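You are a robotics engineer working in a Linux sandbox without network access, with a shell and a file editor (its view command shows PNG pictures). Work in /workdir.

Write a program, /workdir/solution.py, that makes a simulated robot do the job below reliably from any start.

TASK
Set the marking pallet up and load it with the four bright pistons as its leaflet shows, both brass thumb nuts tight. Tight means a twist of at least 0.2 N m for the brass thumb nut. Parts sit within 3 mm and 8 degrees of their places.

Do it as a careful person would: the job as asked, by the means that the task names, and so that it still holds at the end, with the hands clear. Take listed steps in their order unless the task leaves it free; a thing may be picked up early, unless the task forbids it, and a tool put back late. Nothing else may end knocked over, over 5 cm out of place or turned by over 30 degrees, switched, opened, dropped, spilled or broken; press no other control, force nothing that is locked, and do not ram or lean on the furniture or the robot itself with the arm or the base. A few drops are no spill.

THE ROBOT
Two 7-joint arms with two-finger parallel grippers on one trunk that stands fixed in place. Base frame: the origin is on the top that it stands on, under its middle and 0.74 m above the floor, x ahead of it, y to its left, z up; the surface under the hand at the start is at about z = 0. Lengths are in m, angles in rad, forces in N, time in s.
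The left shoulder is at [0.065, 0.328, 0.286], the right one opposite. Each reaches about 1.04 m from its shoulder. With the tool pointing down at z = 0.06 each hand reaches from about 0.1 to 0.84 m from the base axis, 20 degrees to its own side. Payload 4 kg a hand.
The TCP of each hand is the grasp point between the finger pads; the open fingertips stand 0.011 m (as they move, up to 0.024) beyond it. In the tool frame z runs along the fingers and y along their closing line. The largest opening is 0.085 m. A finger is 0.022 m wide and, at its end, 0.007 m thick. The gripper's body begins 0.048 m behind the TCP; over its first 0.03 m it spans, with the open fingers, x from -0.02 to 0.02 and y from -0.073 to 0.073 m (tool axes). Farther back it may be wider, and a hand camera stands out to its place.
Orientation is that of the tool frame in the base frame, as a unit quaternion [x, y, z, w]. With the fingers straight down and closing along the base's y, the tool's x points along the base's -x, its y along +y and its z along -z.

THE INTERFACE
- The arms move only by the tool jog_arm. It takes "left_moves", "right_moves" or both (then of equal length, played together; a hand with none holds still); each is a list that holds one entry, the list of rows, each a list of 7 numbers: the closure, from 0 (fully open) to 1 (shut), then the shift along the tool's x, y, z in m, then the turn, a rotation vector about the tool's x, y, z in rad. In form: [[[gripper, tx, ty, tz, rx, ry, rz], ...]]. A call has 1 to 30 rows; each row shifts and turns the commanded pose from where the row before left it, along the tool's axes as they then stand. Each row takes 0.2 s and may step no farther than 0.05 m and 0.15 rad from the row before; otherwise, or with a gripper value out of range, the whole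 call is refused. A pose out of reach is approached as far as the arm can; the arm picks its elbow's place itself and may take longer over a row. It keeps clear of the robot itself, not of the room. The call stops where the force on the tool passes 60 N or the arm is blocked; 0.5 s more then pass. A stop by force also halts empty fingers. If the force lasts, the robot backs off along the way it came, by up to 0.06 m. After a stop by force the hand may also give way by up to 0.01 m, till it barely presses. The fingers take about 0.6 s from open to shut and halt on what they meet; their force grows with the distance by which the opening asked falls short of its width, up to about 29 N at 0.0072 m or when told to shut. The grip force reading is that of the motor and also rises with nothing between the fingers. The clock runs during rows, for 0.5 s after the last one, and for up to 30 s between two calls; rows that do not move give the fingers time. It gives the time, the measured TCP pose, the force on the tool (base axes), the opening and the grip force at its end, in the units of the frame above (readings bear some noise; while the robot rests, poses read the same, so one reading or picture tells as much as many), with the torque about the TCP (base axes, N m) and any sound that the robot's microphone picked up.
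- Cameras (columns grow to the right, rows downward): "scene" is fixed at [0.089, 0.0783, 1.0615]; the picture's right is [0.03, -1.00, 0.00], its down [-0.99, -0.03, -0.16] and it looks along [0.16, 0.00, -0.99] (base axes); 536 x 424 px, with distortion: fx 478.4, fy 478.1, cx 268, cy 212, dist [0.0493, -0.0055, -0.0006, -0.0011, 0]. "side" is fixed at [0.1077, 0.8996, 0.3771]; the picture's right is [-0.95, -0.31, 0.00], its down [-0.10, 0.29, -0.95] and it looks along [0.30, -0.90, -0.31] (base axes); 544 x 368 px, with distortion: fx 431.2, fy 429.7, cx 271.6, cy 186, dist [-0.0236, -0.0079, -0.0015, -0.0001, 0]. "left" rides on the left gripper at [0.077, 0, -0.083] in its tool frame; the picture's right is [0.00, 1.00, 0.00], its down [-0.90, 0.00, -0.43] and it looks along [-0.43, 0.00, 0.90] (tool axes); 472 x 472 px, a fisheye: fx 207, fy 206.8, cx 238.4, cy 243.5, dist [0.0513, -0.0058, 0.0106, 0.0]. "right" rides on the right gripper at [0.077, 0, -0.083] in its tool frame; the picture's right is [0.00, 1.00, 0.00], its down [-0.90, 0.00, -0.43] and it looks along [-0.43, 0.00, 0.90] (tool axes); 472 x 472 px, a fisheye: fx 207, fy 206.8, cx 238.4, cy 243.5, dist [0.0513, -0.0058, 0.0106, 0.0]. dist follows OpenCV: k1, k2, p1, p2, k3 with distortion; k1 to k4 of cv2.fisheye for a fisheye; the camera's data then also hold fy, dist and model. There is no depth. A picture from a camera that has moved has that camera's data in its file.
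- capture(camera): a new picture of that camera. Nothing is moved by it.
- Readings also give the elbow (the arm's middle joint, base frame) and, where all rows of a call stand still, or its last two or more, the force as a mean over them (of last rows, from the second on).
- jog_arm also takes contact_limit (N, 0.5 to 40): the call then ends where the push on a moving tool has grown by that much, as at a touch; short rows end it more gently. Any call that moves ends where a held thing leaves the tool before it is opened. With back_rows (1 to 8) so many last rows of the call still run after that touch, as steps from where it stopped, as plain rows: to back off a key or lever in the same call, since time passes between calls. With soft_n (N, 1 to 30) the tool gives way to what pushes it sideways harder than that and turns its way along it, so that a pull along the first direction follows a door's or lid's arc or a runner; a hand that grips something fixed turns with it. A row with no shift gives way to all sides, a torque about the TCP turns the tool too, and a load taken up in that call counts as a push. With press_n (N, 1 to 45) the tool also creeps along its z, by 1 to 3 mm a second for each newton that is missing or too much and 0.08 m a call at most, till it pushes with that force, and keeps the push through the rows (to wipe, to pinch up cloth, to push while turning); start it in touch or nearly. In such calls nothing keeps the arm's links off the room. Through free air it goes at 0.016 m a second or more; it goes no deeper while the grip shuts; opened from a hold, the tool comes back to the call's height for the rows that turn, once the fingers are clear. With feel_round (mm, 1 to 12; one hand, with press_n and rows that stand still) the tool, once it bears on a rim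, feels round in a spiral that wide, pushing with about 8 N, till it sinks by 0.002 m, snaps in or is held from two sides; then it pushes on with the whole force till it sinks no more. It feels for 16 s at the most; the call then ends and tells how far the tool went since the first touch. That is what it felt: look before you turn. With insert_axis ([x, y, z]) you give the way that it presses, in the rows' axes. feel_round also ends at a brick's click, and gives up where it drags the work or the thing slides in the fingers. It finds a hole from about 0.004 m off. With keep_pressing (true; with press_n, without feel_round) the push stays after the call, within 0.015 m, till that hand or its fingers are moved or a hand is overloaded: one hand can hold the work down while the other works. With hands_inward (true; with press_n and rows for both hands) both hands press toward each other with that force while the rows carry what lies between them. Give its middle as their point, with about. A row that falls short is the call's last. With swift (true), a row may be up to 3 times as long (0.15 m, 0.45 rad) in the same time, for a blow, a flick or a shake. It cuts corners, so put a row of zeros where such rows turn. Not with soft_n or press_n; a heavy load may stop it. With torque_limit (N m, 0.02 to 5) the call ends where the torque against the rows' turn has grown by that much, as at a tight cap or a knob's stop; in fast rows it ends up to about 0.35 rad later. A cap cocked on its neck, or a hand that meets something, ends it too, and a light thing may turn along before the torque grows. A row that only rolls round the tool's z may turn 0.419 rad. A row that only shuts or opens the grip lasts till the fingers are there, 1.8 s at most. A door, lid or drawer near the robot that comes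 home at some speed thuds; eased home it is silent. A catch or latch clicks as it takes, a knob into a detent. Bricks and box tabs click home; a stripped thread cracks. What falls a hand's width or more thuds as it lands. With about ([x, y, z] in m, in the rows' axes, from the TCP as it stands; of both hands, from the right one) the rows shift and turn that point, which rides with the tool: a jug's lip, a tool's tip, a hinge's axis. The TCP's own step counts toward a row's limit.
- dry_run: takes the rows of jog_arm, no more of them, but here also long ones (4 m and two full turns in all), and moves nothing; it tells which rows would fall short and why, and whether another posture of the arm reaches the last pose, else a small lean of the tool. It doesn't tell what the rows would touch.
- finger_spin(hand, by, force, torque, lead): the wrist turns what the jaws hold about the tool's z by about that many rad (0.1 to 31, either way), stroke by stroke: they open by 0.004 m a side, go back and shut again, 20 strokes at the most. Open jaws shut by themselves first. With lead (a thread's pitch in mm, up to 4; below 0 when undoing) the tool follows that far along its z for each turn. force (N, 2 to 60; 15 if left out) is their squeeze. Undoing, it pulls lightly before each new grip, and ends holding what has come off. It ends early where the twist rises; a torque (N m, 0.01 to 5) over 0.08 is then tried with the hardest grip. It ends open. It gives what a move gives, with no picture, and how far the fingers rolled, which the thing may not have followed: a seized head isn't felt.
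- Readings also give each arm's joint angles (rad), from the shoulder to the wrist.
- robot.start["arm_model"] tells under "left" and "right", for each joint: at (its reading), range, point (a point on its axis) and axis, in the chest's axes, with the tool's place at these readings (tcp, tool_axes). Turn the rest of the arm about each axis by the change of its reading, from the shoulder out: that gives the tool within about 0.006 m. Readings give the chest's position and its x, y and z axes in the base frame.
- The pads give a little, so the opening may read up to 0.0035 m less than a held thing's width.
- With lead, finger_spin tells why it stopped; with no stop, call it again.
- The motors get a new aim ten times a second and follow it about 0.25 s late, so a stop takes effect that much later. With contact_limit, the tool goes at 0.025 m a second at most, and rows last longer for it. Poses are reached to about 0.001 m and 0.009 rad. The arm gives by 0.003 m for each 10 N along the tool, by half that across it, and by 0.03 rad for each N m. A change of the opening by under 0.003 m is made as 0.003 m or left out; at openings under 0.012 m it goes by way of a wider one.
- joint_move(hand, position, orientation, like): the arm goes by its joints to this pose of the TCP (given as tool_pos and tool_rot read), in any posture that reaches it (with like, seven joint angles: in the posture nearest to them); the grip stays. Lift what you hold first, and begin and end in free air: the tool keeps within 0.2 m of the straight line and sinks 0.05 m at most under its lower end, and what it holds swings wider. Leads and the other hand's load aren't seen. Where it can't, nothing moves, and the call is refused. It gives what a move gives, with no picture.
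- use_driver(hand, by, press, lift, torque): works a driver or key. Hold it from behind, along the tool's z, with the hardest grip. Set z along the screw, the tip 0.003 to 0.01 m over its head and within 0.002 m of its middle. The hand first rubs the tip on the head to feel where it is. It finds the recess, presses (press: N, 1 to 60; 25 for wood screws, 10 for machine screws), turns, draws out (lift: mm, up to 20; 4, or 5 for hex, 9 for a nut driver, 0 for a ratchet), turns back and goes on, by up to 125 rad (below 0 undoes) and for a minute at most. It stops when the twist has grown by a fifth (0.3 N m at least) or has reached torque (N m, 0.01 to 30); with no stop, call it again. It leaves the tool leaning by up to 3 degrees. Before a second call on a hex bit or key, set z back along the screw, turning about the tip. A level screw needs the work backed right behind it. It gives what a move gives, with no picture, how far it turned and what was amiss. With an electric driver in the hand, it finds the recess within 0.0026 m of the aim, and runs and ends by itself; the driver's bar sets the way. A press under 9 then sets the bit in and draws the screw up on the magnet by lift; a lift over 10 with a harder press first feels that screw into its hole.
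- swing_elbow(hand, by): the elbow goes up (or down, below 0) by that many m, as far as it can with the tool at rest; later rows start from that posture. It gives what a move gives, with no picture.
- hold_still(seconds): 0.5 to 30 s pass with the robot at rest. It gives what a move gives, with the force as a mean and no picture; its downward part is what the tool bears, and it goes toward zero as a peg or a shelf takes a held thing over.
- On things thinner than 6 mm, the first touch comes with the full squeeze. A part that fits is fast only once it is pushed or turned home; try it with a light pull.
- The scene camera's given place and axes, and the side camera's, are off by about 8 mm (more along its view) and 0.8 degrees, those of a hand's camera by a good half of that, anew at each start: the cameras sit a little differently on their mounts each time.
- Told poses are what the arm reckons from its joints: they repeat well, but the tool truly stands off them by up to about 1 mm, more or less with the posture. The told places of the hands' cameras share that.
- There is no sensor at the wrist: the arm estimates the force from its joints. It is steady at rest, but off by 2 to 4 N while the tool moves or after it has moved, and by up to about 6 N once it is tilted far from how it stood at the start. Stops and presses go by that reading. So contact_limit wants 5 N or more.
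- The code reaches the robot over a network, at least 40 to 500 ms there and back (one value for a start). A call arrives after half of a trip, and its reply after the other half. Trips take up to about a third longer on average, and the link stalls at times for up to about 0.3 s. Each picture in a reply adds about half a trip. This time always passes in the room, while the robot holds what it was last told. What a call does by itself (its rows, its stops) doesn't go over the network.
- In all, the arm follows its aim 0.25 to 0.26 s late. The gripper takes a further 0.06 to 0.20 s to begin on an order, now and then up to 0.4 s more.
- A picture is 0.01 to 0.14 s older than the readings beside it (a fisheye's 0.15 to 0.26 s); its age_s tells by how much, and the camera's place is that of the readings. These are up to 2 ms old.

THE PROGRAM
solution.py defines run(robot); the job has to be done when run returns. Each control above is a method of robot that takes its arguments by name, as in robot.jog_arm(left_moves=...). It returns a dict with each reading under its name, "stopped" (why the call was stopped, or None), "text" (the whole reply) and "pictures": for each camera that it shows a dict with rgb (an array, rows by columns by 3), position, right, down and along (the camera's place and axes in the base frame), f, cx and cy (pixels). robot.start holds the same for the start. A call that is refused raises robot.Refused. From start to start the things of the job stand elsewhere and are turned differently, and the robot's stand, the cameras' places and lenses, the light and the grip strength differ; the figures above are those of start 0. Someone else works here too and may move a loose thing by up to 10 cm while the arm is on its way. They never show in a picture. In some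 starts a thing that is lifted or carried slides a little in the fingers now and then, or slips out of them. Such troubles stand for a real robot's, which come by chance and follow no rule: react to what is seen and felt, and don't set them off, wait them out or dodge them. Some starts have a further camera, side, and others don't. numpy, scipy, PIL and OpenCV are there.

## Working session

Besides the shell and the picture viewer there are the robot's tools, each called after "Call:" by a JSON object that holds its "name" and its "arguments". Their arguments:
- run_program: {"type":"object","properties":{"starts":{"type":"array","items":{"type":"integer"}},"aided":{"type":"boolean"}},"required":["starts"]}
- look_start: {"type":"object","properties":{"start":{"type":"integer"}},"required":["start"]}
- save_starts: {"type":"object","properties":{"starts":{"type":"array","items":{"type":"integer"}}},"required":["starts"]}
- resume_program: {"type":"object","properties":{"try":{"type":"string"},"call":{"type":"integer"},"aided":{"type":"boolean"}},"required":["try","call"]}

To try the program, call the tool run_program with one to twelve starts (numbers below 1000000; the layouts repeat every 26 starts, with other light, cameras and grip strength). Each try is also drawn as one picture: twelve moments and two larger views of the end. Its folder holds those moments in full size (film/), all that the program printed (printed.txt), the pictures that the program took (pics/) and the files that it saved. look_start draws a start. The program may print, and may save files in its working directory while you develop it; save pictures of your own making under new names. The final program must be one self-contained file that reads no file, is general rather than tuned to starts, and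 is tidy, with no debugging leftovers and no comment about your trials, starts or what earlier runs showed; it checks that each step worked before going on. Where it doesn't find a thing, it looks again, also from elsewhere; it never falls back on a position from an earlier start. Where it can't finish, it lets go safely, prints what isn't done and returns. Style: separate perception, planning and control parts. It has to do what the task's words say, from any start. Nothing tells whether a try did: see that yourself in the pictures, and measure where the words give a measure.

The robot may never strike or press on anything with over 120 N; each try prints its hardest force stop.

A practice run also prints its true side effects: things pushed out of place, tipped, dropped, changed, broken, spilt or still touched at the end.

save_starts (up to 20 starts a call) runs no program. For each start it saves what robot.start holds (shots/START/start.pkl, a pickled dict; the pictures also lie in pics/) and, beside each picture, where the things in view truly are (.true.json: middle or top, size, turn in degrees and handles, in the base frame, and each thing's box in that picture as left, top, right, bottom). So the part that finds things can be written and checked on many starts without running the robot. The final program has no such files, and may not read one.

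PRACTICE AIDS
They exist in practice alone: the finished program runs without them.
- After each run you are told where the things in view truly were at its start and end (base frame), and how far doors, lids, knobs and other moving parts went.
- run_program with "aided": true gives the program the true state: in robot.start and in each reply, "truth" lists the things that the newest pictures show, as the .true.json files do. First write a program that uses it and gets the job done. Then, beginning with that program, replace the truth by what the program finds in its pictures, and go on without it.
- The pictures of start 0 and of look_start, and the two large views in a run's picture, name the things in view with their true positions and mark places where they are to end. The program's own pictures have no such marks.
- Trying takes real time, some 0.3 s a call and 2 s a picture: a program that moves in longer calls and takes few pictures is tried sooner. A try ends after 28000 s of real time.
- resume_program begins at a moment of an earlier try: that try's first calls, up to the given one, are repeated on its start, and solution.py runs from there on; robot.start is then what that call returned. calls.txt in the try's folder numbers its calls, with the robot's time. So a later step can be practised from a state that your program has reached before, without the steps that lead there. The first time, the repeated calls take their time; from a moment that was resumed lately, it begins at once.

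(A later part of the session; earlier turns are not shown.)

```bash
cd /workdir && python3 build.py && wc -l solution.py && ls && ls runs 2>/dev/null | tail -5; cat build.py
```

```text
3120 lines
3119 solution.py
build.py
dev
pics
runs
shots
solution.py
src
start0
tmp
tools_truth.py
039_start159
039_start163
039_start167
039_start171
039_start179
import glob,sys
def source(): return "\n\n".join(open(f).read() for f in sorted(glob.glob('/workdir/src/*.py')))
if __name__=='__main__':
    s=source(); a=sys.argv[1:]
    if a and a[0]=='dev':
        s+="\nRESUME = %r\n"%(a[1] if len(a)>1 and a[1]!='-' else None)+open('/workdir/dev/hooks.py').read()
        if len(a)>2: s+=open(a[2]).read()
    compile(s,'solution.py','exec'); open('/workdir/solution.py','w').write(s); print(len(s.split('\n')),'lines')
```

```bash
cd /workdir && wc -l src/*.py && cat src/90_job.py
```

```text
    18 src/00_head.py
   101 src/10_geometry.py
   160 src/15_solid.py
    95 src/20_chain.py
    47 src/25_hand.py
   210 src/30_parts.py
   138 src/40_camera.py
   145 src/45_fit.py
    14 src/47_calibrate.py
   121 src/50_layout.py
   232 src/55_detect.py
    66 src/56_ground.py
   485 src/58_scene.py
   129 src/60_space.py
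   351 src/65_planner.py
   156 src/70_arm.py
   163 src/75_scout.py
   368 src/80_handler.py
    84 src/90_job.py
  3083 total
# ======================================================================================
# Control: the job
# ======================================================================================


class Job:
    """Works through the leaflet's steps in their order."""

    def __init__(self, robot):
        self.scout = Scout(robot)
        self.handler, self.scene = Handler(self.scout), self.scout.scene

    def find(self, kind):
        """The loose parts of a kind, the surest first; looks round where something may have changed."""
        scene, scout = self.scene, self.scout
        changed, scene.changed = scene.changed, None
        if changed is not None and norm(changed[:2] - scene.pallet[:2, 3]) < 0.2:
            scout.inspect()
        if scene.missing(kind):
            scene.ground.searched[:] = False
            if changed is not None:
                scout.look_at(changed, 0.22)
            scout.search([kind], scene.middle() if changed is None else changed)
        least = FAIR if kind.model.colour in BRIGHT else np.inf
        parts = [part for part in scene.loose(kind) if part.trusted or part.score > (least if part.fallen else LIKELY)]
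        return sorted(parts, key=lambda part: (not part.trusted, part not in scene.strays(), -part.score))

    def advance(self, kind):
        """Brings one more part of a kind to its place, or nearer to it."""
        parts = self.find(kind)
        if self.scene.next_kind() is not kind:
            return
        if not parts:
            raise Fruitless(f"found no {kind.name}")
        part = parts[0]
        if kind in PISTONS:
            self.scout.find_bore(part)
        if self.scene.stud_under(part) is not None:
            self.handler.tighten(part)
        elif part in self.scene.loose(kind):
            self.handler.move(part)

    def work(self):
        """Each step gets some spare tries, and the pallet is inspected before the next one begins.

        Any failure only costs tries, for a fit or a plan that breaks down may well work from the next picture.
        """
        tries = {kind: 14 + 2 * len(kind.goals) for kind in STEPS}
        while (kind := self.scene.next_kind()) and tries[kind] > 0:
            tries[kind] -= 1
            try:
                self.advance(kind)
                if not self.scene.open_goals(kind):
                    self.scout.inspect()
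            except Exception as failure:
                print(failure)
                tries[kind] -= 3 * isinstance(failure, Fruitless)
                self.free_hands()

    def free_hands(self):
        for arm in self.scout.rig.arms:
            if arm.kind:
                    self.handler.put_aside(arm)

    def finish(self):
        """Lets go, takes the hands away and reports."""
        self.free_hands()
        for arm in self.scout.rig.arms:
            if arm.rest is not None:
                with contextlib.suppress(Trouble):
                    self.scout.park(arm)
        undone = [f"{len(goals)} x {kind.name}" for kind in STEPS if (goals := self.scene.open_goals(kind))]
        print("Not done: " + ", ".join(undone) if undone else "The pallet is set up and loaded; both nuts are tight.")


def run(robot):
    job = Job(robot)
    try:
        job.scout.survey()
        job.work()
    except Exception as failure:
        print(failure)
    job.finish()
```

Call:
{"name": "run_program", "arguments": {"starts": [182,183,184,185,186,187]}}

```text
start 182: the program ran to its end; ended at 1371 s after 510 calls; force stops 0; side effects: none; picture: runs/040_start182/film.png
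truly, at the start (base frame, m): marking pallet middle [0.34, 0.066, 0.045], turned -91.0 degrees; blue spigot middle [0.179, 0.37, 0.017], turned 161.0 degrees; index pin middle [0.147, 0.205, 0.016], turned 2.0 degrees; wide bright piston middle [0.149, -0.011, 0.023], turned 172.0 degrees; red spigot middle [0.485, 0.141, 0.018], turned -174.0 degrees; index pin middle [0.284, 0.438, 0.016], turned -167.0 degrees; narrow bright piston middle [0.166, -0.241, 0.02], turned 120.0 degrees; red spigot middle [0.31, 0.351, 0.031], turned -1.0 degrees; index pin middle [0.412, 0.431, 0.016], turned 96.0 degrees; narrow bright piston middle [0.334, -0.127, 0.02], turned 110.0 degrees; blue spigot middle [0.144, 0.119, 0.017], turned -123.0 degrees; index pin middle [0.418, -0.143, 0.016], turned -172.0 degrees; wide bright piston middle [0.209, -0.114, 0.023], turned 11.0 degrees; spacer sleeve middle [0.423, 0.373, 0.046], turned -91.0 degrees; spacer sleeve middle [0.422, 0.325, 0.046], turned -91.0 degrees; mask plate middle [0.493, -0.264, 0.013], turned -175.0 degrees
truly, at the end (base frame, m): marking pallet middle [0.34, 0.066, 0.045], turned -91.0 degrees; blue spigot middle [0.391, 0.024, 0.025], turned 89.0 degrees; index pin middle [0.259, 0.108, 0.024], turned -73.0 degrees; wide bright piston middle [0.379, 0.025, 0.047], turned -91.0 degrees; red spigot middle [0.284, 0.027, 0.029], turned -91.0 degrees; index pin middle [0.256, 0.027, 0.024], turned 11.0 degrees; narrow bright piston middle [0.381, 0.104, 0.051], turned 89.0 degrees; red spigot middle [0.395, 0.104, 0.029], turned 88.0 degrees; index pin middle [0.423, 0.103, 0.024], turned 5.0 degrees; narrow bright piston middle [0.298, 0.026, 0.051], turned 87.0 degrees; blue spigot middle [0.288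, 0.107, 0.025], turned -92.0 degrees; index pin middle [0.421, 0.023, 0.024], turned -158.0 degrees; wide bright piston middle [0.301, 0.107, 0.047], turned -90.0 degrees; spacer sleeve middle [0.341, 0.154, 0.044], turned -123.0 degrees; spacer sleeve middle [0.337, -0.022, 0.044], turned -167.0 degrees; mask plate middle [0.34, 0.066, 0.083], turned -91.0 degrees
the blue spigot is not where it was seen
The pallet is set up and loaded; both nuts are tight.

start 183: the program ran to its end; ended at 1620 s after 561 calls; force stops 0; side effects: none; picture: runs/040_start183/film.png
truly, at the start (base frame, m): marking pallet middle [0.357, 0.253, 0.045], turned -88.0 degrees; blue spigot middle [0.172, 0.593, 0.017], turned -70.0 degrees; index pin middle [0.147, 0.311, 0.016], turned -54.0 degrees; wide bright piston middle [0.101, 0.038, 0.023], turned -102.0 degrees; red spigot middle [0.269, 0.437, 0.031], turned -1.0 degrees; index pin middle [0.57, 0.57, 0.016], turned 67.0 degrees; narrow bright piston middle [0.172, -0.052, 0.02], turned 172.0 degrees; red spigot middle [0.14, 0.491, 0.018], turned -33.0 degrees; index pin middle [0.489, 0.349, 0.016], turned -98.0 degrees; narrow bright piston middle [0.145, 0.164, 0.02], turned -139.0 degrees; blue spigot middle [0.339, 0.438, 0.027], turned -1.0 degrees; index pin middle [0.189, 0.393, 0.016], turned 109.0 degrees; wide bright piston middle [0.23, 0.047, 0.023], turned -46.0 degrees; spacer sleeve middle [0.454, 0.556, 0.046], turned -91.0 degrees; spacer sleeve middle [0.453, 0.508, 0.046], turned -91.0 degrees; mask plate middle [0.457, 0.022, 0.013], turned -90.0 degrees
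truly, at the end (base frame, m): marking pallet middle [0.356, 0.252, 0.045], turned -88.0 degrees; blue spigot middle [0.41, 0.214, 0.025], turned 92.0 degrees; index pin middle [0.273, 0.289, 0.024], turned -37.0 degrees; wide bright piston middle [0.315, 0.29, 0.047], turned -88.0 degrees; red spigot middle [0.409, 0.294, 0.029], turned 92.0 degrees; index pin middle [0.276, 0.209, 0.024], turned -110.0 degrees; narrow bright piston middle [0.394, 0.294, 0.051], turned 94.0 degrees; red spigot middle [0.304, 0.21, 0.029], turned -87.0 degrees; index pin middle [0.436, 0.295, 0.024], turned 115.0 degrees; narrow bright piston middle [0.319, 0.211, 0.051], turned -86.0 degrees; blue spigot middle [0.303, 0.29, 0.025], turned -88.0 degrees; index pin middle [0.44, 0.215, 0.024], turned 141.0 degrees; wide bright piston middle [0.397, 0.214, 0.047], turned -87.0 degrees; spacer sleeve middle [0.353, 0.34, 0.044], turned -119.0 degrees; spacer sleeve middle [0.359, 0.165, 0.044], turned -146.0 degrees; mask plate middle [0.356, 0.252, 0.083], turned -88.0 degrees
the fingers met something on their way to the narrow piston
the narrow piston is not where it was seen
The pallet is set up and loaded; both nuts are tight.

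start 184: the program ran to its end; ended at 1333 s after 502 calls; force stops 0; side effects: none; picture: runs/040_start184/film.png
truly, at the start (base frame, m): marking pallet middle [0.293, 0.508, 0.045], turned -179.0 degrees; blue spigot middle [0.205, 0.798, 0.027], turned 0.0 degrees; index pin middle [0.016, 0.715, 0.016], turned 45.0 degrees; wide bright piston middle [0.034, 0.44, 0.023], turned -83.0 degrees; red spigot middle [0.111, 0.661, 0.018], turned 113.0 degrees; index pin middle [0.132, 0.75, 0.016], turned 149.0 degrees; narrow bright piston middle [0.059, 0.211, 0.02], turned 57.0 degrees; red spigot middle [0.382, 0.879, 0.018], turned 98.0 degrees; index pin middle [0.452, 0.472, 0.016], turned 26.0 degrees; narrow bright piston middle [0.215, 0.33, 0.02], turned -124.0 degrees; blue spigot middle [0.275, 0.701, 0.027], turned 0.0 degrees; index pin middle [0.183, 0.897, 0.016], turned 124.0 degrees; wide bright piston middle [0.255, 0.205, 0.023], turned 60.0 degrees; spacer sleeve middle [0.388, 0.82, 0.046], turned -90.0 degrees; spacer sleeve middle [0.388, 0.772, 0.046], turned -90.0 degrees; mask plate middle [0.403, 0.259, 0.013], turned -88.0 degrees
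truly, at the end (base frame, m): marking pallet middle [0.293, 0.508, 0.045], turned -179.0 degrees; blue spigot middle [0.333, 0.561, 0.025], turned -179.0 degrees; index pin middle [0.252, 0.59, 0.024], turned 1.0 degrees; wide bright piston middle [0.333, 0.548, 0.047], turned -1.0 degrees; red spigot middle [0.253, 0.562, 0.029], turned -179.0 degrees; index pin middle [0.334, 0.427, 0.024], turned 118.0 degrees; narrow bright piston middle [0.333, 0.469, 0.051], turned 176.0 degrees; red spigot middle [0.334, 0.455, 0.029], turned -1.0 degrees; index pin middle [0.332, 0.591, 0.024], turned 27.0 degrees; narrow bright piston middle [0.252, 0.548, 0.051], turned 4.0 degrees; blue spigot middle [0.254, 0.455, 0.025], turned 1.0 degrees; index pin middle [0.255, 0.425, 0.024], turned 170.0 degrees; wide bright piston middle [0.254, 0.468, 0.047], turned -178.0 degrees; spacer sleeve middle [0.205, 0.507, 0.044], turned 60.0 degrees; spacer sleeve middle [0.381, 0.509, 0.044], turned -119.0 degrees; mask plate middle [0.293, 0.508, 0.083], turned 0.0 degrees
The pallet is set up and loaded; both nuts are tight.

start 185: the program ran to its end; ended at 1387 s after 520 calls; force stops 0; side effects: none; picture: runs/040_start185/film.png
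truly, at the start (base frame, m): marking pallet middle [0.278, 0.596, 0.045], turned 177.0 degrees; blue spigot middle [0.208, 0.905, 0.027], turned -3.0 degrees; index pin middle [0.56, 0.882, 0.016], turned -17.0 degrees; wide bright piston middle [0.117, 0.622, 0.023], turned 108.0 degrees; red spigot middle [0.098, 0.81, 0.018], turned 11.0 degrees; index pin middle [0.128, 0.702, 0.016], turned 110.0 degrees; narrow bright piston middle [0.112, 0.514, 0.02], turned 142.0 degrees; red spigot middle [0.277, 0.899, 0.031], turned -3.0 degrees; index pin middle [0.036, 0.847, 0.016], turned -157.0 degrees; narrow bright piston middle [0.125, 0.423, 0.02], turned 7.0 degrees; blue spigot middle [0.273, 0.804, 0.027], turned -3.0 degrees; index pin middle [0.136, 0.96, 0.016], turned -80.0 degrees; wide bright piston middle [0.162, 0.272, 0.023], turned -95.0 degrees; spacer sleeve middle [0.391, 0.918, 0.046], turned -93.0 degrees; spacer sleeve middle [0.389, 0.87, 0.046], turned -93.0 degrees; mask plate middle [0.326, 0.369, 0.013], turned -3.0 degrees
truly, at the end (base frame, m): marking pallet middle [0.278, 0.596, 0.045], turned 177.0 degrees; blue spigot middle [0.236, 0.546, 0.025], turned -1.0 degrees; index pin middle [0.235, 0.516, 0.024], turned -80.0 degrees; wide bright piston middle [0.236, 0.558, 0.047], turned -178.0 degrees; red spigot middle [0.315, 0.54, 0.029], turned -3.0 degrees; index pin middle [0.322, 0.676, 0.024], turned 93.0 degrees; narrow bright piston middle [0.24, 0.638, 0.051], turned 176.0 degrees; red spigot middle [0.241, 0.652, 0.029], turned 177.0 degrees; index pin middle [0.314, 0.513, 0.024], turned 155.0 degrees; narrow bright piston middle [0.316, 0.554, 0.051], turned -3.0 degrees; blue spigot middle [0.321, 0.647, 0.025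], turned 177.0 degrees; index pin middle [0.242, 0.68, 0.024], turned -98.0 degrees; wide bright piston middle [0.32, 0.634, 0.047], turned 177.0 degrees; spacer sleeve middle [0.19, 0.6, 0.044], turned 39.0 degrees; spacer sleeve middle [0.366, 0.592, 0.044], turned 39.0 degrees; mask plate middle [0.278, 0.596, 0.083], turned 177.0 degrees
the red spigot slipped out of the fingers
the red spigot is not where it was seen
The pallet is set up and loaded; both nuts are tight.

start 186: the program ran to its end; ended at 1821 s after 587 calls; force stops 0; side effects: none; picture: runs/040_start186/film.png
truly, at the start (base frame, m): marking pallet middle [0.359, 0.269, 0.045], turned -92.0 degrees; blue spigot middle [0.255, 0.548, 0.027], turned 0.0 degrees; index pin middle [0.524, 0.468, 0.008], turned -122.0 degrees; wide bright piston middle [0.248, 0.104, 0.023], turned 120.0 degrees; red spigot middle [0.167, 0.326, 0.018], turned -97.0 degrees; index pin middle [0.349, 0.623, 0.016], turned -109.0 degrees; narrow bright piston middle [0.132, 0.213, 0.02], turned -32.0 degrees; red spigot middle [0.138, 0.451, 0.018], turned -164.0 degrees; index pin middle [0.177, 0.52, 0.016], turned -73.0 degrees; narrow bright piston middle [0.159, 0.028, 0.02], turned -103.0 degrees; blue spigot middle [0.325, 0.451, 0.027], turned 0.0 degrees; index pin middle [0.29, 0.642, 0.016], turned -129.0 degrees; wide bright piston middle [0.111, -0.072, 0.023], turned -157.0 degrees; spacer sleeve middle [0.438, 0.57, 0.046], turned -90.0 degrees; spacer sleeve middle [0.438, 0.522, 0.046], turned -90.0 degrees; mask plate middle [0.428, -0.019, 0.013], turned -76.0 degrees
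truly, at the end (base frame, m): marking pallet middle [0.359, 0.268, 0.045], turned -92.0 degrees; blue spigot middle [0.41, 0.226, 0.025], turned 88.0 degrees; index pin middle [0.278, 0.311, 0.024], turned -66.0 degrees; wide bright piston middle [0.397, 0.226, 0.047], turned 87.0 degrees; red spigot middle [0.304, 0.23, 0.029], turned -91.0 degrees; index pin middle [0.276, 0.231, 0.024], turned -22.0 degrees; narrow bright piston middle [0.401, 0.306, 0.051], turned 88.0 degrees; red spigot middle [0.415, 0.306, 0.029], turned 88.0 degrees; index pin middle [0.44, 0.225, 0.024], turned -120.0 degrees; narrow bright piston middle [0.318, 0.23, 0.051], turned -94.0 degrees; blue spigot middle [0.308, 0.31, 0.025], turned -91.0 degrees; index pin middle [0.442, 0.305, 0.024], turned 169.0 degrees; wide bright piston middle [0.321, 0.31, 0.047], turned -88.0 degrees; spacer sleeve middle [0.362, 0.356, 0.044], turned -137.0 degrees; spacer sleeve middle [0.356, 0.18, 0.044], turned -137.0 degrees; mask plate middle [0.359, 0.268, 0.083], turned -92.0 degrees
The pallet is set up and loaded; both nuts are tight.

start 187: the program ran to its end; ended at 1619 s after 527 calls; force stops 0; side effects: none; picture: runs/040_start187/film.png
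truly, at the start (base frame, m): marking pallet middle [0.299, 0.214, 0.045], turned -90.0 degrees; blue spigot middle [0.144, 0.495, 0.019], turned -113.0 degrees; index pin middle [0.285, 0.577, 0.016], turned 169.0 degrees; wide bright piston middle [0.084, 0.152, 0.023], turned -17.0 degrees; red spigot middle [0.205, 0.399, 0.031], turned 0.0 degrees; index pin middle [0.494, 0.51, 0.016], turned -7.0 degrees; narrow bright piston middle [0.037, -0.105, 0.02], turned -140.0 degrees; red spigot middle [0.347, 0.576, 0.018], turned -91.0 degrees; index pin middle [0.189, 0.576, 0.016], turned -118.0 degrees; narrow bright piston middle [0.191, -0.077, 0.02], turned -65.0 degrees; blue spigot middle [0.589, 0.469, 0.017], turned 40.0 degrees; index pin middle [0.137, 0.362, 0.016], turned 54.0 degrees; wide bright piston middle [0.212, 0.052, 0.023], turned -137.0 degrees; spacer sleeve middle [0.388, 0.52, 0.046], turned -90.0 degrees; spacer sleeve middle [0.388, 0.472, 0.046], turned -90.0 degrees; mask plate middle [0.37, -0.066, 0.013], turned -83.0 degrees
truly, at the end (base frame, m): marking pallet middle [0.299, 0.214, 0.045], turned -90.0 degrees; blue spigot middle [0.351, 0.173, 0.025], turned 90.0 degrees; index pin middle [0.217, 0.175, 0.024], turned -162.0 degrees; wide bright piston middle [0.259, 0.254, 0.047], turned 92.0 degrees; red spigot middle [0.244, 0.174, 0.029], turned -90.0 degrees; index pin middle [0.38, 0.173, 0.024], turned -23.0 degrees; narrow bright piston middle [0.339, 0.253, 0.051], turned -89.0 degrees; red spigot middle [0.353, 0.253, 0.029], turned 89.0 degrees; index pin middle [0.381, 0.253, 0.024], turned -179.0 degrees; narrow bright piston middle [0.259, 0.174, 0.051], turned -89.0 degrees; blue spigot middle [0.247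, 0.254, 0.025], turned -90.0 degrees; index pin middle [0.217, 0.255, 0.024], turned 55.0 degrees; wide bright piston middle [0.339, 0.173, 0.047], turned -90.0 degrees; spacer sleeve middle [0.3, 0.301, 0.044], turned -15.0 degrees; spacer sleeve middle [0.299, 0.126, 0.044], turned -166.0 degrees; mask plate middle [0.299, 0.214, 0.083], turned -91.0 degrees
The pallet is set up and loaded; both nuts are tight.
```

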